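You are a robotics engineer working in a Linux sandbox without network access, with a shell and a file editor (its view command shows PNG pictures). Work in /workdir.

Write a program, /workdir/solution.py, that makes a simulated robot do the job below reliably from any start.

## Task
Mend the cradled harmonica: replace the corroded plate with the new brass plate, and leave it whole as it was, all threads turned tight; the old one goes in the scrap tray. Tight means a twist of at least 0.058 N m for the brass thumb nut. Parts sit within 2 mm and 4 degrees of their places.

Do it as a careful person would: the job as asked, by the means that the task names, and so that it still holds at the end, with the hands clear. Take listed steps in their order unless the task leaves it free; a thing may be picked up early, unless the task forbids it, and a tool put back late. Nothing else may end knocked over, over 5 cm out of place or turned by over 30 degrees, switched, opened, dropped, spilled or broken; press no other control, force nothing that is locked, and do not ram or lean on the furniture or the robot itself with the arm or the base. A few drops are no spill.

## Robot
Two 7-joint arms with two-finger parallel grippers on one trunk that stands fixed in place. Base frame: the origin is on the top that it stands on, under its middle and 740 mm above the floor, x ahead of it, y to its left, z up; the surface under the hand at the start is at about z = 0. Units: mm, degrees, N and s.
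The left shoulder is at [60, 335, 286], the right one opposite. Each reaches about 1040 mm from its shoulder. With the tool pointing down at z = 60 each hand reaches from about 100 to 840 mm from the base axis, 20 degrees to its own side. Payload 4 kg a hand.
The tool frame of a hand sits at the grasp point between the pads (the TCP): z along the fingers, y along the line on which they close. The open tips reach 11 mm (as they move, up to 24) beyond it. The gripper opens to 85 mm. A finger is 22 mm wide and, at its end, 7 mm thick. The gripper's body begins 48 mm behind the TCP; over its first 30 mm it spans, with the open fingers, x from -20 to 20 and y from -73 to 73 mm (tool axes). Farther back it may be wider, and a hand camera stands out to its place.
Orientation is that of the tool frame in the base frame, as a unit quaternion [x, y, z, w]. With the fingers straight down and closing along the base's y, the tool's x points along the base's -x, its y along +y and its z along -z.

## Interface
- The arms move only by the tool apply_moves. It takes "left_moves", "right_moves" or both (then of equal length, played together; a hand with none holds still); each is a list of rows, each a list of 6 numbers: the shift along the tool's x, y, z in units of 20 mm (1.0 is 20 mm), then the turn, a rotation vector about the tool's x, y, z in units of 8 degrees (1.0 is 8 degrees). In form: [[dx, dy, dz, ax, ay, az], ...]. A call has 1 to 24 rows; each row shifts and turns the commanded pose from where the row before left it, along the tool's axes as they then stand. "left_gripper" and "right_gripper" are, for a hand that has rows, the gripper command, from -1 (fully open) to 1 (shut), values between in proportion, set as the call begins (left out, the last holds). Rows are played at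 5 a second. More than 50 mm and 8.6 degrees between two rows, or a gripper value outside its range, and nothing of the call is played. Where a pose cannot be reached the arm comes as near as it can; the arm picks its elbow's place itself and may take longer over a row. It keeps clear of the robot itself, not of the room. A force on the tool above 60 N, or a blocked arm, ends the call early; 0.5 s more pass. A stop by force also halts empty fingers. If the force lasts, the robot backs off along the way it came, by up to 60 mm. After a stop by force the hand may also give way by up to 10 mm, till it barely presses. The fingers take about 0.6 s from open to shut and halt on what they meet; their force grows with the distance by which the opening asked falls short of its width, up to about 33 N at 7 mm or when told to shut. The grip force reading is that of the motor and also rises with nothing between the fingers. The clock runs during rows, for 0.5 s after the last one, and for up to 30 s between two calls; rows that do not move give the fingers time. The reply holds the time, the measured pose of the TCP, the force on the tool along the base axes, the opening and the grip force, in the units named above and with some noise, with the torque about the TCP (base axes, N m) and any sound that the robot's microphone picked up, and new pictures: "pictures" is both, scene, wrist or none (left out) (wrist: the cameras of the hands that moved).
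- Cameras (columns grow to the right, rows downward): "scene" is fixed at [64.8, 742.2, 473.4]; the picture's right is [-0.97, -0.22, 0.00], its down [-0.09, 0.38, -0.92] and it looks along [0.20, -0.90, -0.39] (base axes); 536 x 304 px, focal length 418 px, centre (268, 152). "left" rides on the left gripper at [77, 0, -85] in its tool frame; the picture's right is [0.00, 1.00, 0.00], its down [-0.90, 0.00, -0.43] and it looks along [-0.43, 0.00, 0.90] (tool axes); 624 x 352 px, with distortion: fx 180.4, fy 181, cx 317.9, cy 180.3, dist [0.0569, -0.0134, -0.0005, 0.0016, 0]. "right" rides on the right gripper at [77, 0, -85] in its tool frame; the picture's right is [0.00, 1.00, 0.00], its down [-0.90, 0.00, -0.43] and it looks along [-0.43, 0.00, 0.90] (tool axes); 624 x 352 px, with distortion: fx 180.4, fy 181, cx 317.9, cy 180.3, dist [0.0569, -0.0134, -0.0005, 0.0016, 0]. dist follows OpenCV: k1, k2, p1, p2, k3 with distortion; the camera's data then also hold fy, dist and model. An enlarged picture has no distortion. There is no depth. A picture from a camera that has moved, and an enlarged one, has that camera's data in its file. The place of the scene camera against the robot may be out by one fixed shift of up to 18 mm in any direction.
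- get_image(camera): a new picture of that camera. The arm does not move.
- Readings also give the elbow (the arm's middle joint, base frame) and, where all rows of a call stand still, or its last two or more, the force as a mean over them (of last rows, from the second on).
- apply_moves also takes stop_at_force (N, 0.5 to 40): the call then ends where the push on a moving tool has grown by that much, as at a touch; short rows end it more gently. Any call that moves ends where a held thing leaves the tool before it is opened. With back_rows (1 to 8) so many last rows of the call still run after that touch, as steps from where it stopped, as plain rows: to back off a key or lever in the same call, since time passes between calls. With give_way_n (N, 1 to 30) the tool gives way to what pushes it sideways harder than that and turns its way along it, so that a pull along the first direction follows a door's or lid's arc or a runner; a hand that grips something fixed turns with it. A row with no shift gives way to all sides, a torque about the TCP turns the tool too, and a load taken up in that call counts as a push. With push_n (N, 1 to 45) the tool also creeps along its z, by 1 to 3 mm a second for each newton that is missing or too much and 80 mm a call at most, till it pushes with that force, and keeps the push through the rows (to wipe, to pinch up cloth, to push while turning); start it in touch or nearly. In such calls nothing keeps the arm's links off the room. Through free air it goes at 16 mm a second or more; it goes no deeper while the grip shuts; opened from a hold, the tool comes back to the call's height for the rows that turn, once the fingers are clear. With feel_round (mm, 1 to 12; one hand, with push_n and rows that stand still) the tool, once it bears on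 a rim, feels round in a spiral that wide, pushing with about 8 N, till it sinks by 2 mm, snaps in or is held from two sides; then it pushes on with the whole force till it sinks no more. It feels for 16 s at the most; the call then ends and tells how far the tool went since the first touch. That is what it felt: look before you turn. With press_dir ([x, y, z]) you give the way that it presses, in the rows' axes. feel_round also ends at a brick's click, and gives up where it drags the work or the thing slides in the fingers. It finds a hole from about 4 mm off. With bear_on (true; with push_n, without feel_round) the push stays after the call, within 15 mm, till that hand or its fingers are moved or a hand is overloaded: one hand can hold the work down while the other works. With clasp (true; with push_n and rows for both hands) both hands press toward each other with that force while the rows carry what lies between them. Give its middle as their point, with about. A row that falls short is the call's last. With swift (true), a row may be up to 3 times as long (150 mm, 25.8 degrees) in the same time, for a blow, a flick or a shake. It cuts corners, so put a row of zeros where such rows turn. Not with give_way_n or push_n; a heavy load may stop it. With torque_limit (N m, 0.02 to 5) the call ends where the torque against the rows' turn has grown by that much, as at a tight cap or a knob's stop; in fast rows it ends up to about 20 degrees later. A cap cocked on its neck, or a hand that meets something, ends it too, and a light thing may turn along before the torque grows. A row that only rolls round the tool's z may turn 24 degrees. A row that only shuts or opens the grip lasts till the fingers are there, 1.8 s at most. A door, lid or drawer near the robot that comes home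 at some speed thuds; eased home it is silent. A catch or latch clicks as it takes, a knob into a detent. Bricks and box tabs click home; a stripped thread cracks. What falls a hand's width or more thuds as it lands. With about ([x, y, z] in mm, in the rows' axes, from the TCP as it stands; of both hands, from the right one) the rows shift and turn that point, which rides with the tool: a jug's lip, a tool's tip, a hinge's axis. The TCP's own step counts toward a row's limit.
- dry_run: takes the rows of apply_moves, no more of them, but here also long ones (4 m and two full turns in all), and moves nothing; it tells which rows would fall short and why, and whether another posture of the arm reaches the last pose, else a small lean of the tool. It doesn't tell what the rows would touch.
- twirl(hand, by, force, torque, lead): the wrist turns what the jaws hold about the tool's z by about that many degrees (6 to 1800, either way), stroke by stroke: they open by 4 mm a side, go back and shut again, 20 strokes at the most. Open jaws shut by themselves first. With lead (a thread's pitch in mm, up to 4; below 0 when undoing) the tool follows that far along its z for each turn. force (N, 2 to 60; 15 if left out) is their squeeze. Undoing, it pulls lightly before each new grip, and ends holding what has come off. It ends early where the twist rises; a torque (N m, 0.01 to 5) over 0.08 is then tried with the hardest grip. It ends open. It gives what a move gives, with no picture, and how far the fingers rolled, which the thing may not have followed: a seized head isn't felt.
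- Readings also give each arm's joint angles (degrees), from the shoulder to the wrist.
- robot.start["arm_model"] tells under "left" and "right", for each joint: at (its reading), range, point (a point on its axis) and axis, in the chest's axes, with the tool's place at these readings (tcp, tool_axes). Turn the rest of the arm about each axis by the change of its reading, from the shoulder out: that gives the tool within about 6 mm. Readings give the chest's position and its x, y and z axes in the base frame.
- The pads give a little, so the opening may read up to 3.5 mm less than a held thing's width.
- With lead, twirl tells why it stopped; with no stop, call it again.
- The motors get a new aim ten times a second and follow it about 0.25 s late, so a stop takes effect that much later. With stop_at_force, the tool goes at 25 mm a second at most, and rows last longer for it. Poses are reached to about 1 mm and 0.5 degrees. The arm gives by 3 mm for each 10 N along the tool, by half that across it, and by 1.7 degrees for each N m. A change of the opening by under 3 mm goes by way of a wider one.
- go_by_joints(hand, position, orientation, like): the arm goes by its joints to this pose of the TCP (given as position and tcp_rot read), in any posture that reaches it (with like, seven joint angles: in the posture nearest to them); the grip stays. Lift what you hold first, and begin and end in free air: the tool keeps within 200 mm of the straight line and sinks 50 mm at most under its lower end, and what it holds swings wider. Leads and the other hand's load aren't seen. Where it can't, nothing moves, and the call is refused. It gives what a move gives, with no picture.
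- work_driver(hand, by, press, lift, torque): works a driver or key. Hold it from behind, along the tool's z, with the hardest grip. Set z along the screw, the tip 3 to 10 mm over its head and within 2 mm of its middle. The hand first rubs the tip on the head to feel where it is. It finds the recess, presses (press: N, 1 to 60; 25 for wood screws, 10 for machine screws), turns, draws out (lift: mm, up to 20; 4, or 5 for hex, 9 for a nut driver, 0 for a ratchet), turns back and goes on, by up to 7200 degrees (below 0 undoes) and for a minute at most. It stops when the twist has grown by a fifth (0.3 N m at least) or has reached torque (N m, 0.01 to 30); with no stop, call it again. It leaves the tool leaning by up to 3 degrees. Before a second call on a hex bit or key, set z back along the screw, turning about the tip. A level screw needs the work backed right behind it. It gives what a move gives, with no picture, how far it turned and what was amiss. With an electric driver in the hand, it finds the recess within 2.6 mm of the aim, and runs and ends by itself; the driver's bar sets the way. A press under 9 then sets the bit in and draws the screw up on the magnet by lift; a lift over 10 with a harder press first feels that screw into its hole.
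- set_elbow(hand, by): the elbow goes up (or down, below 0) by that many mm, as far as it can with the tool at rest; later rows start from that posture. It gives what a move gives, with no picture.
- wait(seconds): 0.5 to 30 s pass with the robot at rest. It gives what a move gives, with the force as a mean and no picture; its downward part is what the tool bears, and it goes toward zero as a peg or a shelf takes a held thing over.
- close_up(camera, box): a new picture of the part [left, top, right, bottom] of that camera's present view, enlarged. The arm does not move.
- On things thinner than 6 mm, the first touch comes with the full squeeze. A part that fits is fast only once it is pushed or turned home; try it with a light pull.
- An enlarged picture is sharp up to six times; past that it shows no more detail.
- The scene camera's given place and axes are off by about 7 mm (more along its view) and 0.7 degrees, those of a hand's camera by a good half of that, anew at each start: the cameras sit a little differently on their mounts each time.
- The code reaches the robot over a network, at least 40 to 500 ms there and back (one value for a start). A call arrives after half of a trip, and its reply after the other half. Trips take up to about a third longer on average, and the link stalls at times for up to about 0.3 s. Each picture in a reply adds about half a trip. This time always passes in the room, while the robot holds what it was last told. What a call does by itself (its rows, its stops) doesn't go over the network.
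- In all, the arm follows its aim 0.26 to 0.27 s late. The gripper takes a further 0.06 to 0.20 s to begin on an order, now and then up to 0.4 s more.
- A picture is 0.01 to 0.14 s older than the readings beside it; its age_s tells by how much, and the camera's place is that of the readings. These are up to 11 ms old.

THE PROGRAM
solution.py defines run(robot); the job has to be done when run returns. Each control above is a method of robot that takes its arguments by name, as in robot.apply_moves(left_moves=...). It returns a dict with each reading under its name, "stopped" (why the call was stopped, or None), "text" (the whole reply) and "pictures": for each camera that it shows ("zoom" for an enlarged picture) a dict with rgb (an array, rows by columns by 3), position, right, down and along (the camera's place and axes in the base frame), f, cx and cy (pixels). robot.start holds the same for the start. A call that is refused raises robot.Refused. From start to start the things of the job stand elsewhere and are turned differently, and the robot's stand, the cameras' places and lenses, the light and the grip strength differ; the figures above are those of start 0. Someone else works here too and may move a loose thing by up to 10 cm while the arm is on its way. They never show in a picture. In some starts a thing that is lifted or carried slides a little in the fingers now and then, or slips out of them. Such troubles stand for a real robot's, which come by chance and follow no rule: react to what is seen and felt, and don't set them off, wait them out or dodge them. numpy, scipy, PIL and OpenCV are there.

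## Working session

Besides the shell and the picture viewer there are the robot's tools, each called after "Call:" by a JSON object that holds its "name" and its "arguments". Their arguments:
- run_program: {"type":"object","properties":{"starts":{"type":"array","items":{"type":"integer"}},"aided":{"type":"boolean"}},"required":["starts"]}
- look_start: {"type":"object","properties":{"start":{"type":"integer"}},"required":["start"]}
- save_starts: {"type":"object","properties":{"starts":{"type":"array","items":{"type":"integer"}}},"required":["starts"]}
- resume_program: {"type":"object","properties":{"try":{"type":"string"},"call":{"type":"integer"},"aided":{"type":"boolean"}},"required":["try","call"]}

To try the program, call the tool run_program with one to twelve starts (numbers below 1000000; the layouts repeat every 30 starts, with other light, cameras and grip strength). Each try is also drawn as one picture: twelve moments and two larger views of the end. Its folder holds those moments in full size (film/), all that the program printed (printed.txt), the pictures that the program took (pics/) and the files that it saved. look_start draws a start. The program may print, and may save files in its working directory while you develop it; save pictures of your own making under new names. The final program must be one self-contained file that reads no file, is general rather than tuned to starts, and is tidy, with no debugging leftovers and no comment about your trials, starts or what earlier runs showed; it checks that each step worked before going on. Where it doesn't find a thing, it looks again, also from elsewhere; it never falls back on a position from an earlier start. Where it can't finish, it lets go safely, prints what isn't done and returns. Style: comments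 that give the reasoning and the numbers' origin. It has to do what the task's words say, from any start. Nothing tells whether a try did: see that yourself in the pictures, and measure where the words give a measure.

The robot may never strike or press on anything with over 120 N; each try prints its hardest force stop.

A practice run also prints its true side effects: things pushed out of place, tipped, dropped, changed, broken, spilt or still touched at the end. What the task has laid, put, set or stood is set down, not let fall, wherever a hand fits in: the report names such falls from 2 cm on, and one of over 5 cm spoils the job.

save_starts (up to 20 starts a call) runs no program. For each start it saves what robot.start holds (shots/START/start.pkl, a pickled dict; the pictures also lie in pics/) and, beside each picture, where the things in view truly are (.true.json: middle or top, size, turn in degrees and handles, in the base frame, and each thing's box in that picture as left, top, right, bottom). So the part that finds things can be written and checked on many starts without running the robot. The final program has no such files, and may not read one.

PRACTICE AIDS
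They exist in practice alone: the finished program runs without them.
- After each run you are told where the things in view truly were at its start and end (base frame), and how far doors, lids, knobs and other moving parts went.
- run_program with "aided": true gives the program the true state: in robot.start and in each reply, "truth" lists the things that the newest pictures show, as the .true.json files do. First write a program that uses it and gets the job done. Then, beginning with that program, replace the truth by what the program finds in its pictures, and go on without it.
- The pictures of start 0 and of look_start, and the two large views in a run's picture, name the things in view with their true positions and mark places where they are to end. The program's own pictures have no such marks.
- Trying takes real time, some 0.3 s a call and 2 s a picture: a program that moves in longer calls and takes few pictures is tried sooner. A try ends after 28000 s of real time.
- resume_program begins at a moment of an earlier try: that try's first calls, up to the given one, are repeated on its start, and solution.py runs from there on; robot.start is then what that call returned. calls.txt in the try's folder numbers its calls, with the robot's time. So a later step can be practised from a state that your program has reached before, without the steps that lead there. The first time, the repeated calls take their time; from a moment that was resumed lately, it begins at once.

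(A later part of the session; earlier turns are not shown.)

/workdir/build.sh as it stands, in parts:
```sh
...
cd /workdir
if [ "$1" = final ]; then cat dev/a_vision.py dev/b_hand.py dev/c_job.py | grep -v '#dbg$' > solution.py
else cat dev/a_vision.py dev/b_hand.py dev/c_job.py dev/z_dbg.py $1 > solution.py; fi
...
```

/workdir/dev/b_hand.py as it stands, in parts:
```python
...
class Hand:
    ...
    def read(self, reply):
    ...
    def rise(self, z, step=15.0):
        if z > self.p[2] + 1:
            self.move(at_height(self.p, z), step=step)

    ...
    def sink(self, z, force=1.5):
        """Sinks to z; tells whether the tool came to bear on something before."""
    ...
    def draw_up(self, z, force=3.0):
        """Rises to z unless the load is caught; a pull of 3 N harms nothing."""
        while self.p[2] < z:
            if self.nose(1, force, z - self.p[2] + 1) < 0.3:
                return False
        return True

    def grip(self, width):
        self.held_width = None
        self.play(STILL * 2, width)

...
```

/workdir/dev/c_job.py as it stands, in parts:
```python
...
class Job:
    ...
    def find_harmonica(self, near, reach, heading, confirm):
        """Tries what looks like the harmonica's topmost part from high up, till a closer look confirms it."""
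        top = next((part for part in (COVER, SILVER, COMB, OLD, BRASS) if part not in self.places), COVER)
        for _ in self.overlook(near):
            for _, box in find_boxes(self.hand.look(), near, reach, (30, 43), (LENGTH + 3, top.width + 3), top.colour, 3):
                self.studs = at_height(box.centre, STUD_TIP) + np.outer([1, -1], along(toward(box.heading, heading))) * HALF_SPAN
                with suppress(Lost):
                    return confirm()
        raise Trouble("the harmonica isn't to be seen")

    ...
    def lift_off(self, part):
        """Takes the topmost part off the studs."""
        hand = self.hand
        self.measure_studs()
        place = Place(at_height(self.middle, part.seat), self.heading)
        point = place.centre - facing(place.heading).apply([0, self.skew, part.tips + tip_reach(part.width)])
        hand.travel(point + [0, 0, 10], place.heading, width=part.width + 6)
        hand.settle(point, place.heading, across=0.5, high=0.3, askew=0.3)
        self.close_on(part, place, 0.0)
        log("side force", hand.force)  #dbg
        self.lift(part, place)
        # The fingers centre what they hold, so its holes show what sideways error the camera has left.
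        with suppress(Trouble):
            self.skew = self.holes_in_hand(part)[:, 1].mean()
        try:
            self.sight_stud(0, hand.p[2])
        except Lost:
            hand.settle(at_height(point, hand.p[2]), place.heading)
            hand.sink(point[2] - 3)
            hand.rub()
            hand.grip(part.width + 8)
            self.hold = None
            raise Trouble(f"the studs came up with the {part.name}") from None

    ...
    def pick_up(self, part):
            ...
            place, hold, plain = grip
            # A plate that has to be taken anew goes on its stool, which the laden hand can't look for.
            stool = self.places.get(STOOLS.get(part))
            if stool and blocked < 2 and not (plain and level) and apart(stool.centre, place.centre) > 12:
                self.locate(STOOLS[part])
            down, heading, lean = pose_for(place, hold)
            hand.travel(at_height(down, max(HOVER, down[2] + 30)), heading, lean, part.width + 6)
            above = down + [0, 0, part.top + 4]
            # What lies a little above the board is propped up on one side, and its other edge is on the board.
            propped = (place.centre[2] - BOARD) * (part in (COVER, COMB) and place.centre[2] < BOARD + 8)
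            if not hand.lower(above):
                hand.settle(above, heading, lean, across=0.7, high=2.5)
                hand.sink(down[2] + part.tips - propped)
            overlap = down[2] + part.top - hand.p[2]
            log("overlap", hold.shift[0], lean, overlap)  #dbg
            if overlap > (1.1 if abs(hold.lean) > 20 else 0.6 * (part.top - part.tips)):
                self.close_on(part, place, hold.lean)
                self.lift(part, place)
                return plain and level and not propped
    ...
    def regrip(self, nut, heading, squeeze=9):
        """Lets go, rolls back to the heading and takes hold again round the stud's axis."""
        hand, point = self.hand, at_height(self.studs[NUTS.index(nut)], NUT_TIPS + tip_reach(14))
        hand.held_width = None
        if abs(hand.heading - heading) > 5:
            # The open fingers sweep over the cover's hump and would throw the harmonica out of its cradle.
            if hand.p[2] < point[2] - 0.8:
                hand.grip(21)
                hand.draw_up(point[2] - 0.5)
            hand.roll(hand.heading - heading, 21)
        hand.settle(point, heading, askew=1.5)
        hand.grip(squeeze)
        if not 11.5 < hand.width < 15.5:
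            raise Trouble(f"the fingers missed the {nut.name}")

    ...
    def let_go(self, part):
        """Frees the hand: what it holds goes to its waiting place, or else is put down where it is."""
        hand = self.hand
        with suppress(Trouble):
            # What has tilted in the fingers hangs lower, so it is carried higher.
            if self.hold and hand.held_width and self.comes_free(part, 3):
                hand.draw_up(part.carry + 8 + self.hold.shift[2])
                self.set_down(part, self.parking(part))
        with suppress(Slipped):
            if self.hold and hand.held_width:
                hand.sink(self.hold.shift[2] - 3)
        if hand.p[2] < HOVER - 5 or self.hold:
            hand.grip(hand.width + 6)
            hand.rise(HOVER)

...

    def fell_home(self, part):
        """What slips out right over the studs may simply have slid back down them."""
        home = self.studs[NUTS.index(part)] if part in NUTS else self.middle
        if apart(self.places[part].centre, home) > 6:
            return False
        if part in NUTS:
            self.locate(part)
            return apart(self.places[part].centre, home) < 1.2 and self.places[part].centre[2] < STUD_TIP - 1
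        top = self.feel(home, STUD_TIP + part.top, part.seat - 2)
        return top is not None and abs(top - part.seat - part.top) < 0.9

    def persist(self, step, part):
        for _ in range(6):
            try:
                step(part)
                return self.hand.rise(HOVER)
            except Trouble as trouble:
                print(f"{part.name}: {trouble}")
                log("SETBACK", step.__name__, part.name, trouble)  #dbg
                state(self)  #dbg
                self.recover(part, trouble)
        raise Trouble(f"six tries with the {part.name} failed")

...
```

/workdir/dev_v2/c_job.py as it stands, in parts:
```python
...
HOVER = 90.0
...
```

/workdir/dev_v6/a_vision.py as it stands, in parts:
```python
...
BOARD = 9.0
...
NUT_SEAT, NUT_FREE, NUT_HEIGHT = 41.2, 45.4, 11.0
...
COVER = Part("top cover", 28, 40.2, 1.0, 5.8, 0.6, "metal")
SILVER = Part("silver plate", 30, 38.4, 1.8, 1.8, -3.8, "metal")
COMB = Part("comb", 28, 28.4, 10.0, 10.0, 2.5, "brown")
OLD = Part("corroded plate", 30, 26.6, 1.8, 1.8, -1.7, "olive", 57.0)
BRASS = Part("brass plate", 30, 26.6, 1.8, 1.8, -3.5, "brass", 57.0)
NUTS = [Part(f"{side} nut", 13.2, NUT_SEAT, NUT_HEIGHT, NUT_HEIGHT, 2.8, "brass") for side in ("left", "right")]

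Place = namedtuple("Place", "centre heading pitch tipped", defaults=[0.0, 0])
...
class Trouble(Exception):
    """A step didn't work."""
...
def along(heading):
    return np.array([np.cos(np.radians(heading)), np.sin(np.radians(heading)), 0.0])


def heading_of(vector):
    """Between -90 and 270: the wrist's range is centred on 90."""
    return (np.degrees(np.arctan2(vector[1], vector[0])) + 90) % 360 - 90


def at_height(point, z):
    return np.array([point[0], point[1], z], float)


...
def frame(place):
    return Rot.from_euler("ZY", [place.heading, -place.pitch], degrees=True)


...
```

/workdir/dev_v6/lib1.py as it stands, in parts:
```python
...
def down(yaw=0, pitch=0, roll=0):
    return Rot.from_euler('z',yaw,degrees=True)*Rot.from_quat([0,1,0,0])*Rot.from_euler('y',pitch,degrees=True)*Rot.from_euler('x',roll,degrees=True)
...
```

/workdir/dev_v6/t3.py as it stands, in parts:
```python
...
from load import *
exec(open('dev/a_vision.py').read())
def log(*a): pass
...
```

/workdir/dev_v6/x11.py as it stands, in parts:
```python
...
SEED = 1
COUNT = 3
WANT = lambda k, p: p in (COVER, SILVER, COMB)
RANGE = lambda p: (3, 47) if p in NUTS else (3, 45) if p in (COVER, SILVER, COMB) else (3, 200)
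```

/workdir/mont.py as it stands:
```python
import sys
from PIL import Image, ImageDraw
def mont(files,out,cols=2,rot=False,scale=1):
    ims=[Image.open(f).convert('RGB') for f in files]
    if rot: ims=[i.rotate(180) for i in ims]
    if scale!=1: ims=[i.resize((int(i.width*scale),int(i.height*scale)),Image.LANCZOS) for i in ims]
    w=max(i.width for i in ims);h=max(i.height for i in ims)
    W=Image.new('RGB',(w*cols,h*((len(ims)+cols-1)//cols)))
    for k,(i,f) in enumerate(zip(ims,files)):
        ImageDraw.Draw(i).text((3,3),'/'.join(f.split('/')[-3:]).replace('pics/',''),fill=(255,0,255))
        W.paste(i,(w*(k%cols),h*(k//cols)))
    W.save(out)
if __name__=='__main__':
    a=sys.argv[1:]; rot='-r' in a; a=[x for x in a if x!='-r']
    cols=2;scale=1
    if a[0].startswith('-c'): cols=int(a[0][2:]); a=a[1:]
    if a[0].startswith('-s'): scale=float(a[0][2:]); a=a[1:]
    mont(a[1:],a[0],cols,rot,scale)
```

```bash
cd /workdir && python3 - <<'E'
p='dev/c_job.py'; s=open(p).read()
def rep(a,b):
    global s
    assert s.count(a)==1, a
    s=s.replace(a,b)
old=s[s.index("        if hand.p[2] < HOVER - 5 or self.hold:\n"):s.index("    def fell_home(")]
rep(old,'''        if self.hold or hand.p[2] < HOVER - 5:
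            hand.grip(hand.width + 6)
        if self.hold:
            under = hand.p - frame(Place(hand.p, hand.heading)).apply(self.hold.shift)
            self.places[part], self.hold = Place(at_height(under, BOARD), heading_of(along(hand.heading))), None
        hand.rise(HOVER)

    def recover(self, part, trouble):
        """Gets the hand free after a setback and notes where things are to be looked for."""
        self.let_go(part)
        if isinstance(trouble, Lost):
            with suppress(Trouble):
                return self.find_harmonica(self.middle, 130, self.heading, self.confirm_studs)
        # A part that wasn't to be had from the studs may have come along with the one above it.
        if part not in NUTS:
            self.places.setdefault(part, Place(at_height(self.middle, BOARD), self.heading))
        if part in self.places and self.fell_home(part):
            del self.places[part]

''')
rep('''                self.recover(part, trouble)
''','''                with suppress(Trouble):
                    self.recover(part, trouble)
''')
rep('''        top = next((part for part in (COVER, SILVER, COMB, OLD, BRASS) if part not in self.places), COVER)
''','''        top = next((part for part in (COVER, SILVER, COMB, OLD, BRASS) if part not in self.places), COVER)
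        known = self.studs
''')
rep('''        raise Trouble("the harmonica isn't to be seen")''','''        self.studs = known
        raise Trouble("the harmonica isn't to be seen")''')
rep("hand.draw_up(point[2] - 0.5)","hand.draw_up(point[2] - 0.5, 1.5)")
open(p,'w').write(s)
p='dev/a_vision.py'; s=open(p).read()
rep("NUT_HEIGHT, NUT_HEIGHT, 2.8,","NUT_HEIGHT, NUT_HEIGHT, 3.7,")
open(p,'w').write(s)
E
grep -n "tips" dev/c_job.py | cut -c1-170; grep -E "^overlap|^measure|^hole|^ring" runs/050_start19/log.txt | wc -l; for s in 19 24; do grep -E "^(overlap|measure|fit|rubbed|pull|twirl)" runs/050_start$s/log.txt | cut -c1-100 | tr '\n' ';' | cut -c1-2500; echo; done
```

```text
195:        """The height at which the nearly shut fingertips come to bear, or None if they get down to the lowest."""
196:        hand, tips = self.hand, tip_reach(4)
198:        hand.settle(at_height(point, highest + 4 + tips), heading, across=0.5, high=1.5)
199:        touched = hand.sink(lowest + tips)
200:        log("felt", touched, hand.p[2] - tips)  #dbg
201:        return hand.p[2] - tips if touched else None
339:        point = place.centre - facing(place.heading).apply([0, self.skew, part.tips + tip_reach(part.width)])
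360:        place, tips = self.places[part], tip_reach(part.width)
372:                hold = Hold(np.array([offset - tips * sin + corner * cos, 0, tips * cos + 11 * abs(sin)]), lean)
400:                hand.sink(down[2] + part.tips - propped)
403:            if overlap > (1.1 if abs(hold.lean) > 20 else 0.6 * (part.top - part.tips)):
427:        """Where a part waits. A plate goes on a thicker part, so that the fingertips get below it."""
86
pull right nut True -0.12;pull left nut True -0.17;pull top cover True -0.25;pull silver plate True -0.35;pull comb True -0.35;pull corroded plate True -0.47;measure brass plate [ 213.41 -120.09   16.1 ] 89.965 -0.161 span 146.131 dots [0.72 0.05];overlap 0.0 0 5.7;pull brass plate True -0.35;fit brass plate -0.1 [-0.38 -0.28];measure comb [275.05  95.81   8.78] 90.181 0.376 span 145.585 dots [0.66 0.09];overlap 0.0 0 8.425;pull comb True -0.32;fit comb -0.3 [0.31 0.44];measure silver plate [328.44 142.61  14.59] 89.544 -0.262 span 146.169 dots [1.02 0.04];overlap 0.0 0 6.5;pull silver plate True -0.46;fit silver plate 3.6 [-0.14 -0.25];rubbed 0.1;measure top cover [329.29 141.2    9.07] 89.861 0.063 span 145.915 dots [1.07 0.1 ];overlap 0.0 0 5.625;pull top cover True -0.09;fit top cover -0.6 [0.02 0.1 ];overlap 0.0 0 9.1;pull right nut True 0.07;pull right nut True -0.86;twirl {'stopped': 'the twist at the wrist rose to the torque asked for', 'clock': 1101.2, 'fingers r;overlap 0.0 0 9.4;pull left nut True -0.18;pull left nut True -1.87;twirl {'stopped': 'the twist at the wrist rose to the torque asked for', 'clock': 1316.3, 'fingers r;twirl {'stopped': 'the twist at the wrist rose to the torque asked for', 'clock': 1329.1, 'fingers r;

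pull right nut True 0.0;pull left nut True -0.27;pull top cover True -0.27;pull silver plate True -0.49;pull comb True -0.24;pull corroded plate True -0.53;measure brass plate [ 211.12 -120.5    16.89] 90.041 -0.106 span 145.91 dots [0.76 0.04];overlap 0.0 0 5.8;pull brass plate True -0.38;fit brass plate 0.3 [-0.39  0.2 ];measure comb [267.11  94.02   8.98] 90.107 0.208 span 146.155 dots [0.64 0.09];overlap 0.0 0 8.125;pull comb True -0.47;fit comb -0.3 [0.57 0.08];measure silver plate [322.55 143.25  14.6 ] 90.139 0.598 span 146.086 dots [1.02 0.06];overlap 0.0 0 6.8;pull silver plate True -0.36;fit silver plate -0.3 [-0.07  0.23];measure top cover [322.67 141.19   8.65] 90.118 0.049 span 145.833 dots [1.06 0.11];overlap 0.0 0 5.625;pull top cover True -0.21;fit top cover -0.6 [0.22 0.03];overlap 0.0 0 8.3;pull right nut True -0.05;pull right nut True -1.55;twirl {'stopped': 'the twist at the wrist rose to the torque asked for', 'clock': 1113.0, 'fingers r;overlap 0.0 0 8.0;pull left nut True -0.03;pull left nut False -1.69;twirl {'stopped': 'the twist at the wrist rose to the torque asked for', 'clock': 1312.6, 'fingers r;
```

```bash
cd /workdir && ls runs/050_start20/pics/*zoom.png | head -20 && python3 mont.py -c2 -s0.8 /tmp/m.png runs/050_start20/pics/122_zoom.png runs/050_start20/pics/021_zoom.png runs/050_start20/pics/178_zoom.png runs/050_start20/pics/023_zoom.png
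```

```text
runs/050_start20/pics/010_zoom.png
runs/050_start20/pics/012_zoom.png
runs/050_start20/pics/015_zoom.png
runs/050_start20/pics/018_zoom.png
runs/050_start20/pics/021_zoom.png
runs/050_start20/pics/023_zoom.png
runs/050_start20/pics/027_zoom.png
runs/050_start20/pics/030_zoom.png
runs/050_start20/pics/034_zoom.png
runs/050_start20/pics/036_zoom.png
runs/050_start20/pics/043_zoom.png
runs/050_start20/pics/056_zoom.png
runs/050_start20/pics/060_zoom.png
runs/050_start20/pics/122_zoom.png
runs/050_start20/pics/125_zoom.png
runs/050_start20/pics/178_zoom.png
runs/050_start20/pics/182_zoom.png
runs/050_start20/pics/184_zoom.png
runs/050_start20/pics/199_zoom.png
runs/050_start20/pics/200_zoom.png
```

View /tmp/m.png

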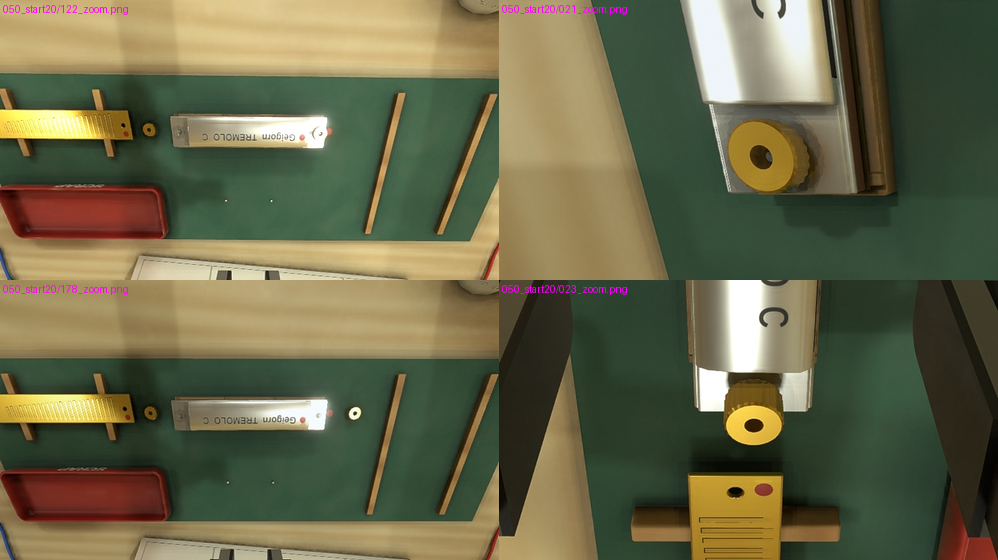

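```bash
cd /workdir && python3 - <<'E'
p='dev/c_job.py'; s=open(p).read()
def rep(a,b):
    global s
    assert s.count(a)==1, a
    s=s.replace(a,b)
rep('''            # What lies a little above the board is propped up on one side, and its other edge is on the board.
            propped = (place.centre[2] - BOARD) * (part in (COVER, COMB) and place.centre[2] < BOARD + 8)
''','''            # What lies a little above the board is propped up on one side, and its other edge is on the board.
            propped = (place.centre[2] - BOARD) * (part in (COVER, COMB) and place.centre[2] < BOARD + 8)
''')
rep("hand.sink(down[2] + part.tips - propped)","hand.sink(down[2] + (2.0 if place.tipped == 90 else part.tips - propped))")
open(p,'w').write(s)
p='dev/a_vision.py'; s=open(p).read()
rep("NUT_HEIGHT, NUT_HEIGHT, 3.7,","NUT_HEIGHT, NUT_HEIGHT, 4.2,")
open(p,'w').write(s)
s=open('dev/x11.py').read()
rep("WANT = lambda k, p: p in (COVER, SILVER, COMB)","WANT = lambda k, p: p not in (COVER, SILVER, COMB)")
rep("COUNT = 3","COUNT = 4")
open('dev/x11.py','w').write(s)
E
./build.sh dev/x11.py
```

```text
built
```

Call:
{"name": "run_program", "arguments": {"starts": [3,13,28,31,19,5], "aided": true}}

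```text
start 3: the program ran to its end; ended at 914 s after 516 calls; force stops 0; side effects: none; picture: runs/052_start3/film.png
truly, at the start (base frame, mm): brass plate middle [212.0, -120.0, 18.0], turned -90.0 degrees; wooden comb middle [217.0, 95.0, 33.0], turned -90.0 degrees; silver plate middle [217.0, 95.0, 39.0], turned -90.0 degrees; top cover middle [217.0, 95.0, 43.0], turned -90.0 degrees; brass thumb nut middle [217.0, 22.0, 47.0], turned -90.0 degrees; corroded plate middle [217.0, 95.0, 28.0], turned -90.0 degrees; harp scrap top [317.0, -115.0, 13.0], turned -90.0 degrees; harmonica leaflet middle [514.0, 189.0, 133.0], turned -86.0 degrees; scrap tray middle [317.0, -115.0, 19.0], turned -90.0 degrees; red plug middle [459.0, 468.0, 6.0], turned -90.0 degrees; blue plug middle [459.0, -278.0, 6.0], turned -90.0 degrees; red plug middle [459.0, 514.0, 6.0], turned -90.0 degrees; blue plug middle [459.0, -324.0, 6.0], turned -90.0 degrees; blue patch lead middle [362.0, -301.0, 3.0]; red patch lead middle [362.0, 492.0, 3.0]; trackball ball middle [209.0, -282.0, 31.0], turned 83.0 degrees
truly, at the end (base frame, mm): brass plate middle [212.0, -120.0, 18.0], turned -90.0 degrees; wooden comb middle [271.0, 95.0, 14.0], turned -90.0 degrees; silver plate middle [326.0, 143.0, 16.0], turned -90.0 degrees; top cover middle [325.0, 144.0, 12.0], turned -90.0 degrees; brass thumb nut middle [216.0, -17.0, 15.0], turned -127.0 degrees; corroded plate middle [304.0, -86.0, 22.0], turned -90.0 degrees; harp scrap top [321.0, -115.0, 13.0], turned -90.0 degrees; scrap tray middle [321.0, -115.0, 19.0], turned -90.0 degrees; lower cover middle [217.0, 94.0, 34.0], turned -90.0 degrees; repair board middle [262.0, 95.0, 13.0], turned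 -90.0 degrees; trackball ball middle [209.0, -282.0, 31.0], turned 83.0 degrees; blue patch lead middle [362.0, -301.0, 3.0]; blue plug middle [459.0, -278.0, 6.0], turned -90.0 degrees; red t-shirt middle [347.0, 683.0, 48.0]; blue plug middle [459.0, -324.0, 6.0], turned -90.0 degrees; white tub middle [325.0, 675.0, 43.0], turned -90.0 degrees
right nut: dropped
>> unscrew right nut at [0, -20] -> [0, -20, 15] y-127 t0 took 202
left nut: dropped
>> unscrew left nut at [0, 29] -> [0, 30, 15] y-135 t0 took 164
corroded plate: dropped
corroded plate: the fingers missed the corroded plate
corroded plate: the fingers missed the corroded plate
corroded plate: the fingers missed the corroded plate
corroded plate: the fingers missed the corroded plate
corroded plate: the fingers missed the corroded plate
>> scrap corroded plate at [83, -179] -> [84, -179, 22] y-90 t6 took 310
Stopped: six tries with the corroded plate failed. Not done: scrap the corroded plate, put on the brass plate, put on the comb, put on the silver plate, put on the top cover, tighten the right nut, tighten the left nut, check on the corroded plate

start 13: the program ran to its end; ended at 2241 s after 1325 calls; force stops 0; side effects: none; picture: runs/052_start13/film.png
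truly, at the start (base frame, mm): brass plate middle [262.0, -170.0, 18.0], turned -90.0 degrees; wooden comb middle [267.0, 45.0, 33.0], turned -90.0 degrees; silver plate middle [267.0, 45.0, 39.0], turned -90.0 degrees; top cover middle [267.0, 45.0, 43.0], turned -90.0 degrees; brass thumb nut middle [267.0, 118.0, 47.0], turned -90.0 degrees; brass thumb nut middle [267.0, -28.0, 47.0], turned -90.0 degrees; corroded plate middle [267.0, 45.0, 28.0], turned -90.0 degrees; harp scrap top [367.0, -165.0, 13.0], turned -90.0 degrees; blue plug middle [509.0, -328.0, 6.0], turned -90.0 degrees; blue patch lead middle [412.0, -351.0, 3.0]; blue plug middle [509.0, -373.0, 6.0], turned -90.0 degrees; scrap tray middle [367.0, -165.0, 19.0], turned -90.0 degrees; harmonica leaflet middle [557.0, 126.0, 133.0], turned -83.0 degrees; trackball ball middle [227.0, -341.0, 31.0], turned 99.0 degrees; green t-shirt middle [369.0, -539.0, 50.0]; small white dish middle [227.0, -341.0, 10.0], turned -81.0 degrees
truly, at the end (base frame, mm): brass plate middle [266.0, 45.0, 28.0], turned -90.0 degrees; wooden comb middle [267.0, 45.0, 34.0], turned -90.0 degrees; silver plate middle [369.0, -163.0, 14.0], turned -90.0 degrees; top cover middle [375.0, 93.0, 12.0], turned -90.0 degrees; brass thumb nut middle [267.0, 160.0, 15.0], turned -103.0 degrees; brass thumb nut middle [265.0, -68.0, 15.0], turned 157.0 degrees; corroded plate middle [369.0, -163.0, 15.0], turned -90.0 degrees; harp scrap top [368.0, -165.0, 13.0], turned -90.0 degrees; harmonica leaflet middle [568.0, 132.0, 133.0], turned -86.0 degrees; repair board middle [312.0, 45.0, 13.0], turned -90.0 degrees; lower cover middle [267.0, 45.0, 34.0], turned -90.0 degrees; scrap tray middle [368.0, -165.0, 19.0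], turned -90.0 degrees; red t-shirt middle [397.0, 633.0, 48.0]; white tub middle [375.0, 625.0, 43.0], turned -90.0 degrees; red patch lead middle [412.0, 442.0, 3.0]; red plug middle [509.0, 419.0, 6.0], turned -90.0 degrees
left nut: dropped
>> unscrew left nut at [0, 23] -> [1, 23, 15] y-126 t0 took 146
corroded plate: dropped
corroded plate: it slipped out of the fingers
corroded plate: the corroded plate isn't to be seen
corroded plate: the corroded plate isn't to be seen
>> scrap corroded plate at [73, -162] -> [73, -162, 30] y-90 t0 took 742
brass plate: it slipped out of the fingers
silver plate: the silver plate isn't to be seen
silver plate: the silver plate isn't to be seen
silver plate: the silver plate isn't to be seen
silver plate: the silver plate isn't to be seen
silver plate: the silver plate isn't to be seen
silver plate: the silver plate isn't to be seen
Stopped: six tries with the silver plate failed. Not done: put on the silver plate, put on the top cover, tighten the right nut, tighten the left nut, check on the corroded plate

start 28: the program ran to its end; ended at 1784 s after 1007 calls; force stops 0; side effects: none; picture: runs/052_start28/film.png
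truly, at the start (base frame, mm): brass plate middle [212.0, -70.0, 18.0], turned -90.0 degrees; wooden comb middle [217.0, 145.0, 33.0], turned -90.0 degrees; silver plate middle [217.0, 145.0, 39.0], turned -90.0 degrees; top cover middle [217.0, 145.0, 43.0], turned -90.0 degrees; brass thumb nut middle [217.0, 218.0, 47.0], turned -90.0 degrees; brass thumb nut middle [217.0, 72.0, 47.0], turned -90.0 degrees; corroded plate middle [217.0, 145.0, 28.0], turned -90.0 degrees; harp scrap top [317.0, -65.0, 13.0], turned -90.0 degrees; scrap tray middle [317.0, -65.0, 19.0], turned -90.0 degrees; red plug middle [459.0, 519.0, 6.0], turned -90.0 degrees; red plug middle [459.0, 564.0, 6.0], turned -90.0 degrees; harmonica leaflet middle [513.0, 195.0, 133.0], turned -83.0 degrees; red patch lead middle [362.0, 542.0, 3.0]; blue plug middle [459.0, -228.0, 6.0], turned -90.0 degrees; repair board middle [262.0, 145.0, 13.0], turned -90.0 degrees; lower cover middle [217.0, 145.0, 34.0], turned -90.0 degrees
truly, at the end (base frame, mm): brass plate middle [217.0, 146.0, 28.0], turned -90.0 degrees; wooden comb middle [217.0, 146.0, 33.0], turned -90.0 degrees; silver plate middle [217.0, 146.0, 39.0], turned -90.0 degrees; top cover middle [217.0, 146.0, 43.0], turned -90.0 degrees; brass thumb nut middle [217.0, 219.0, 47.0], turned -130.0 degrees; brass thumb nut middle [217.0, 73.0, 47.0], turned 73.0 degrees; corroded plate middle [312.0, -67.0, 14.0], turned -91.0 degrees; harp scrap top [314.0, -64.0, 13.0], turned -90.0 degrees; scrap tray middle [314.0, -64.0, 19.0], turned -90.0 degrees; blue patch lead middle [362.0, -251.0, 3.0]; blue plug middle [459.0, -228.0, 6.0], turned -90.0 degrees; trackball ball middle [178.0, -249.0, 31.0], turned 64.0 degrees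; blue plug middle [459.0, -273.0, 6.0], turned -90.0 degrees; lower cover middle [217.0, 146.0, 34.0], turned -90.0 degrees; repair board middle [261.0, 146.0, 13.0], turned -90.0 degrees; red t-shirt middle [347.0, 733.0, 48.0]
left nut: dropped
>> unscrew left nut at [0, 4] -> [-3, 23, 15] y72 t180 took 180
brass plate: dropped
>> install brass plate at [0, -24] -> [-1, -23, 40] y-90 t9 took 177
right nut: dropped
>> screw_on right nut at [0, -26] -> [1, -24, 15] y-88 t0 took 230
left nut: it slipped out of the fingers
The harmonica is mended and the corroded plate is in the tray.

start 31: the program ran to its end; ended at 1600 s after 770 calls; force stops 0; side effects: none; picture: runs/052_start31/film.png
truly, at the start (base frame, mm): brass plate middle [212.0, -120.0, 18.0], turned -90.0 degrees; wooden comb middle [217.0, 95.0, 33.0], turned -90.0 degrees; silver plate middle [217.0, 95.0, 39.0], turned -90.0 degrees; top cover middle [217.0, 95.0, 43.0], turned -90.0 degrees; brass thumb nut middle [217.0, 168.0, 47.0], turned -90.0 degrees; brass thumb nut middle [217.0, 22.0, 47.0], turned -90.0 degrees; corroded plate middle [217.0, 95.0, 28.0], turned -90.0 degrees; harp scrap top [308.0, -48.0, 13.0], turned 98.0 degrees; harmonica leaflet middle [482.0, 27.0, 133.0], turned -89.0 degrees; scrap tray middle [308.0, -48.0, 19.0], turned 98.0 degrees; blue plug middle [459.0, -278.0, 6.0], turned -90.0 degrees; red plug middle [459.0, 468.0, 6.0], turned -90.0 degrees; blue plug middle [459.0, -324.0, 6.0], turned -90.0 degrees; blue patch lead middle [362.0, -301.0, 3.0]; red patch lead middle [362.0, 492.0, 3.0]; red plug middle [459.0, 514.0, 6.0], turned -90.0 degrees
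truly, at the end (base frame, mm): brass plate middle [217.0, 94.0, 28.0], turned -90.0 degrees; wooden comb middle [217.0, 94.0, 33.0], turned -90.0 degrees; silver plate middle [217.0, 94.0, 39.0], turned -90.0 degrees; top cover middle [217.0, 95.0, 43.0], turned -90.0 degrees; brass thumb nut middle [217.0, 167.0, 47.0], turned -14.0 degrees; brass thumb nut middle [217.0, 21.0, 47.0], turned 18.0 degrees; corroded plate middle [305.0, -48.0, 14.0], turned -83.0 degrees; harp scrap top [306.0, -48.0, 13.0], turned 98.0 degrees; harmonica leaflet middle [482.0, 27.0, 133.0], turned -89.0 degrees; scrap tray middle [306.0, -48.0, 19.0], turned 98.0 degrees; repair board middle [262.0, 95.0, 13.0], turned -90.0 degrees; red t-shirt middle [347.0, 683.0, 48.0]; trackball ball middle [244.0, -289.0, 31.0], turned 88.0 degrees; white tub middle [325.0, 675.0, 43.0], turned -90.0 degrees; blue patch lead middle [362.0, -301.0, 3.0]; blue plug middle [459.0, -278.0, 6.0], turned -90.0 degrees
right nut: dropped
>> unscrew right nut at [0, -20] -> [2, -19, 15] y-124 t0 took 202
left nut: dropped
>> unscrew left nut at [0, 30] -> [-1, 29, 15] y-132 t0 took 178
corroded plate: dropped
>> scrap corroded plate at [0, -18] -> [-2, -18, 40] y-90 t9 took 188
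right nut: dropped
>> screw_on right nut at [0, -37] -> [0, -37, 15] y-97 t0 took 254
The harmonica is mended and the corroded plate is in the tray.

start 19: the program ran to its end; ended at 1049 s after 533 calls; force stops 0; side effects: none; picture: runs/052_start19/film.png
truly, at the start (base frame, mm): brass plate middle [212.0, -120.0, 18.0], turned -90.0 degrees; wooden comb middle [217.0, 95.0, 33.0], turned -90.0 degrees; silver plate middle [217.0, 95.0, 39.0], turned -90.0 degrees; top cover middle [217.0, 95.0, 43.0], turned -90.0 degrees; brass thumb nut middle [217.0, 168.0, 47.0], turned -90.0 degrees; brass thumb nut middle [217.0, 22.0, 47.0], turned -90.0 degrees; corroded plate middle [217.0, 95.0, 28.0], turned -90.0 degrees; harp scrap top [317.0, -115.0, 13.0], turned -90.0 degrees; scrap tray middle [317.0, -115.0, 19.0], turned -90.0 degrees; harmonica leaflet middle [488.0, 171.0, 133.0], turned -91.0 degrees; blue plug middle [459.0, -278.0, 6.0], turned -90.0 degrees; blue patch lead middle [362.0, -301.0, 3.0]; blue plug middle [459.0, -324.0, 6.0], turned -90.0 degrees; red plug middle [459.0, 468.0, 6.0], turned -90.0 degrees; trackball ball middle [231.0, -315.0, 31.0], turned 93.0 degrees; red plug middle [459.0, 514.0, 6.0], turned -90.0 degrees
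truly, at the end (base frame, mm): brass plate middle [212.0, -120.0, 18.0], turned -90.0 degrees; wooden comb middle [284.0, 163.0, 14.0], turned -89.0 degrees; silver plate middle [327.0, 144.0, 16.0], turned -90.0 degrees; top cover middle [328.0, 143.0, 12.0], turned -90.0 degrees; brass thumb nut middle [218.0, 212.0, 15.0], turned -158.0 degrees; brass thumb nut middle [217.0, -19.0, 15.0], turned 157.0 degrees; corroded plate middle [314.0, -78.0, 23.0], turned -91.0 degrees; harp scrap top [330.0, -115.0, 13.0], turned -91.0 degrees; scrap tray middle [330.0, -115.0, 19.0], turned -91.0 degrees; repair board middle [262.0, 95.0, 13.0], turned -90.0 degrees; lower cover middle [217.0, 94.0, 34.0], turned -90.0 degrees; blue patch lead middle [362.0, -301.0, 3.0]; trackball ball middle [231.0, -315.0, 31.0], turned 93.0 degrees; blue plug middle [459.0, -278.0, 6.0], turned -90.0 degrees; small white dish middle [231.0, -315.0, 10.0], turned -87.0 degrees; harmonica leaflet middle [488.0, 171.0, 133.0], turned -91.0 degrees
left nut: dropped
>> unscrew left nut at [0, 38] -> [0, 38, 15] y-166 t0 took 196
corroded plate: dropped
corroded plate: the fingers missed the corroded plate
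corroded plate: the fingers missed the corroded plate
corroded plate: the fingers missed the corroded plate
corroded plate: the fingers missed the corroded plate
corroded plate: the fingers missed the corroded plate
>> scrap corroded plate at [80, -171] -> [83, -171, 23] y-89 t7 took 455
Stopped: six tries with the corroded plate failed. Not done: scrap the corroded plate, put on the brass plate, put on the comb, put on the silver plate, put on the top cover, tighten the right nut, tighten the left nut, check on the corroded plate

start 5: the program ran to its end; ended at 1883 s after 1010 calls; force stops 0; side effects: none; picture: runs/052_start5/film.png
truly, at the start (base frame, mm): brass plate middle [262.0, -220.0, 18.0], turned -90.0 degrees; wooden comb middle [267.0, -5.0, 33.0], turned -90.0 degrees; silver plate middle [267.0, -5.0, 39.0], turned -90.0 degrees; top cover middle [267.0, -5.0, 43.0], turned -90.0 degrees; brass thumb nut middle [267.0, 68.0, 47.0], turned -90.0 degrees; brass thumb nut middle [267.0, -78.0, 47.0], turned -90.0 degrees; corroded plate middle [267.0, -5.0, 28.0], turned -90.0 degrees; harp scrap top [367.0, -215.0, 13.0], turned -90.0 degrees; harmonica leaflet middle [548.0, -74.0, 133.0], turned -88.0 degrees; scrap tray middle [367.0, -215.0, 19.0], turned -90.0 degrees; blue plug middle [509.0, -378.0, 6.0], turned -90.0 degrees; blue patch lead middle [412.0, -401.0, 3.0]; repair board middle [312.0, -5.0, 13.0], turned -90.0 degrees; blue plug middle [509.0, -423.0, 6.0], turned -90.0 degrees; lower cover middle [267.0, -5.0, 34.0], turned -90.0 degrees; trackball ball middle [283.0, -398.0, 31.0], turned 93.0 degrees
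truly, at the end (base frame, mm): brass plate middle [268.0, -5.0, 28.0], turned -90.0 degrees; wooden comb middle [268.0, -4.0, 33.0], turned -90.0 degrees; silver plate middle [268.0, -5.0, 39.0], turned -90.0 degrees; top cover middle [268.0, -5.0, 43.0], turned -90.0 degrees; brass thumb nut middle [268.0, 68.0, 47.0], turned 44.0 degrees; brass thumb nut middle [268.0, -78.0, 47.0], turned 80.0 degrees; corroded plate middle [379.0, -213.0, 14.0], turned -97.0 degrees; harp scrap top [380.0, -211.0, 13.0], turned -96.0 degrees; scrap tray middle [380.0, -211.0, 19.0], turned -96.0 degrees; harmonica leaflet middle [548.0, -74.0, 133.0], turned -88.0 degrees; blue patch lead middle [412.0, -401.0, 3.0]; trackball ball middle [283.0, -398.0, 31.0], turned 93.0 degrees; blue plug middle [509.0, -378.0, 6.0], turned -90.0 degrees; red t-shirt middle [397.0, 583.0, 48.0]; small white dish middle [283.0, -398.0, 10.0], turned -87.0 degrees; repair board middle [313.0, -5.0, 13.0], turned -90.0 degrees
right nut: dropped
>> unscrew right nut at [-1, -28] -> [-1, -28, 15] y-163 t0 took 182
left nut: dropped
>> unscrew left nut at [2, 14] -> [4, 36, 15] y88 t180 took 177
brass plate: dropped
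>> install brass plate at [19, -124] -> [32, -127, 16] y-89 t26 took 342
right nut: dropped
>> screw_on right nut at [-1, -24] -> [0, -24, 15] y-31 t0 took 276
The harmonica is mended and the corroded plate is in the tray.
```

```bash
cd /workdir; for s in 3 19 13; do echo "== $s"; n=$(grep -n "DROP corr" runs/052_start$s/log.txt | head -1 | cut -d: -f1); sed -n "$n,\$p" runs/052_start$s/log.txt | grep -E "^(SETBACK|JUMP|DROP|RAKE|TOPPLE|measure|overlap|grasp|pull|set down|in tray)" | cut -c1-150 | head -32; done
```

```text
== 3
DROP corroded plate at [83, -179] -> [84, -179, 22] y-90 t6
SETBACK scrap corroded plate dropped
in tray 0.649 [113.56  36.38]
measure corroded plate [299.   -85.44  21.09] 90.109 6.036 span 145.799 dots [1.   0.08]
measure comb [270.36  94.07   9.24] 90.262 0.732 span 145.866 dots [0.54 0.09]
overlap 0.0 6.036 3.663
grasp corroded plate 32.6 shift [-0.28  0.31 21.76] lean 0
SETBACK scrap corroded plate the fingers missed the corroded plate
in tray 0.664 [113.56  36.38]
measure corroded plate [299.53 -85.42  21.56] 90.179 6.294 span 145.99 dots [0.82 0.08]
measure comb [270.41  94.16   9.51] 89.934 0.58 span 145.602 dots [0.53 0.09]
overlap 0.0 6.294 4.023
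grasp corroded plate 32.7 shift [-0.44  0.34 21.31] lean 0
SETBACK scrap corroded plate the fingers missed the corroded plate
in tray 0.654 [113.56  36.38]
measure corroded plate [299.91 -85.5   21.87] 89.968 6.418 span 145.98 dots [0.82 0.07]
measure comb [270.38  94.23   9.13] 90.236 -0.025 span 145.951 dots [0.54 0.09]
overlap 0.0 6.418 3.924
grasp corroded plate 32.7 shift [-0.41 -0.59 21.41] lean 0
SETBACK scrap corroded plate the fingers missed the corroded plate
in tray 0.658 [113.56  36.38]
measure corroded plate [301.23 -85.59  21.73] 90.101 6.295 span 146.094 dots [0.82 0.07]
measure comb [270.21  94.22  10.06] 90.269 0.31 span 145.699 dots [0.53 0.09]
overlap 0.0 6.295 4.792
grasp corroded plate 32.9 shift [-0.83 -0.46 20.88] lean 0
SETBACK scrap corroded plate the fingers missed the corroded plate
in tray 0.682 [113.58  35.18]
measure corroded plate [302.62 -85.75  21.43] 90.07 6.526 span 146.067 dots [0.82 0.09]
measure comb [270.24  94.42   9.39] 90.145 -0.042 span 145.81 dots [0.53 0.09]
overlap 0.0 6.526 3.674
grasp corroded plate 32.8 shift [-0.18  0.32 21.74] lean 0
SETBACK scrap corroded plate the fingers missed the corroded plate
== 19
DROP corroded plate at [80, -171] -> [83, -171, 23] y-89 t7
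SETBACK scrap corroded plate dropped
in tray 0.492 [113.81  34.78]
measure corroded plate [302.44 -76.96  21.63] 91.053 6.59 span 145.896 dots [0.99 0.06]
measure comb [285.39 163.08   9.18] 91.186 0.232 span 145.736 dots [0.54 0.09]
overlap 0.0 6.59 -6.324
measure corroded plate [302.47 -76.99  21.64] 91.037 6.648 span 146.105 dots [0.92 0.07]
measure comb [285.21 162.83   9.77] 91.301 0.031 span 145.579 dots [0.66 0.09]
overlap -6.868 41.648 4.151
grasp corroded plate 32.9 shift [-7.65 -0.04 23.4 ] lean 35
SETBACK scrap corroded plate the fingers missed the corroded plate
in tray 0.43 [98.41 30.51]
measure corroded plate [305.21 -76.65  21.32] 89.554 6.51 span 145.946 dots [1.   0.07]
measure comb [285.22 162.95   9.03] 91.258 0.101 span 146.15 dots [0.52 0.09]
overlap 0.0 6.51 5.274
grasp corroded plate 32.8 shift [ 0.23  0.49 20.08] lean 0
SETBACK scrap corroded plate the fingers missed the corroded plate
in tray 0.442 [104.13  30.41]
measure corroded plate [307.3  -76.92  21.56] 89.237 6.173 span 145.563 dots [1.   0.08]
measure comb [285.23 162.95   9.25] 91.403 0.13 span 145.521 dots [0.55 0.09]
overlap 0.0 6.173 -6.476
measure corroded plate [307.29 -76.84  21.28] 89.342 6.141 span 146.081 dots [0.95 0.06]
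measure comb [285.35 163.18   9.48] 91.455 0.294 span 145.562 dots [0.67 0.09]
overlap -6.868 41.141 4.276
grasp corroded plate 33.0 shift [-7.02 -0.42 23.1 ] lean 35
SETBACK scrap corroded plate the fingers missed the corroded plate
in tray 0.476 [113.13  30.56]
measure corroded plate [310.39 -77.07  21.87] 89.096 6.307 span 145.8 dots [1.   0.08]
measure comb [285.2  162.9    9.27] 91.426 0.527 span 145.732 dots [0.55 0.09]
overlap 0.0 6.307 4.331
grasp corroded plate 32.8 shift [-0.12 -0.25 20.97] lean 0
SETBACK scrap corroded plate the fingers missed the corroded plate
== 13
DROP corroded plate at [73, -162] -> [73, -162, 30] y-90 t0
SETBACK scrap corroded plate dropped
in tray 0.417 [105.98  43.25]
measure corroded plate [ 338.46 -118.29   28.66] 89.807 -0.466 span 145.783 dots [0.91 0.03]
measure comb [319.18  44.22   9.36] 89.987 -0.311 span 145.681 dots [0.56 0.1 ]
overlap 0.0 -0.466 4.161
grasp corroded plate 29.7 shift [-0.19 -0.24 21.84] lean 0
pull corroded plate True [ 0.    0.05 -0.61] 3
JUMP corroded plate [339.0, -118.0, 59.0] -> corrp [332, 7, 25] y-95 t4 z[19, 31] call 360 hand [322.8  10.8  79.3]
SETBACK scrap corroded plate it slipped out of the fingers
in tray 0.193 [93.  29.4]
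measure corroded plate [331.45   6.81  24.15] 84.575 -3.776 span 145.533 dots [0.76 0.04]
measure comb [372.89  92.42   6.62] 90.384 0.769 span 146.16 dots [0.88 0.06]
measure comb [372.85  92.72   6.61] 90.34 -0.009 span 145.68 dots [0.88 0.05]
measure comb [265.9   44.24  17.33] 89.916 -0.318 span 145.985 dots [0.07 0.06]
measure comb [372.8   92.62   6.17] 90.31 0.242 span 145.857 dots [1.01 0.02]
measure comb [373.13  92.42   6.54] 90.368 -0.176 span 146.154 dots [0.86 0.03]
measure comb [372.77  92.92   6.44] 90.245 -0.178 span 146.19 dots [0.86 0.02]
measure comb [372.88  92.79   6.38] 90.394 0.29 span 145.881 dots [0.91 0.06]
TOPPLE comb [1. 0. 0.]
measure comb [372.96  92.73   6.38] 90.325 -0.523 span 145.778 dots [0.94 0.03]
measure comb [372.81  92.44   6.99] 90.237 -0.456 span 145.999 dots [1.02 0.04]
measure comb [372.97  92.43   5.58] 90.469 0.329 span 146.321 dots [0.87 0.05]
overlap 0.0 -3.776 3.397
grasp corroded plate 29.9 shift [ 0.11 -0.51 21.71] lean 0
pull corroded plate True [ 0.02 -0.03 -0.54] 24.352
set down corroded plate 2.809
measure corroded plate [372.33  92.18  15.39] 90.634 0.113 span 146.159 dots [0.92 0.01]
measure corroded plate [372.39  92.33  15.37] 90.667 0.039 span 146.08 dots [0.78 0.03]
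measure corroded plate [372.52  92.24  15.17] 90.518 0.056 span 145.763 dots [0.93 0.02]
measure corroded plate [372.46  92.18  15.27] 90.651 -0.118 span 146.061 dots [0.78 0.02]
SETBACK scrap corroded plate the corroded plate isn't to be seen
```

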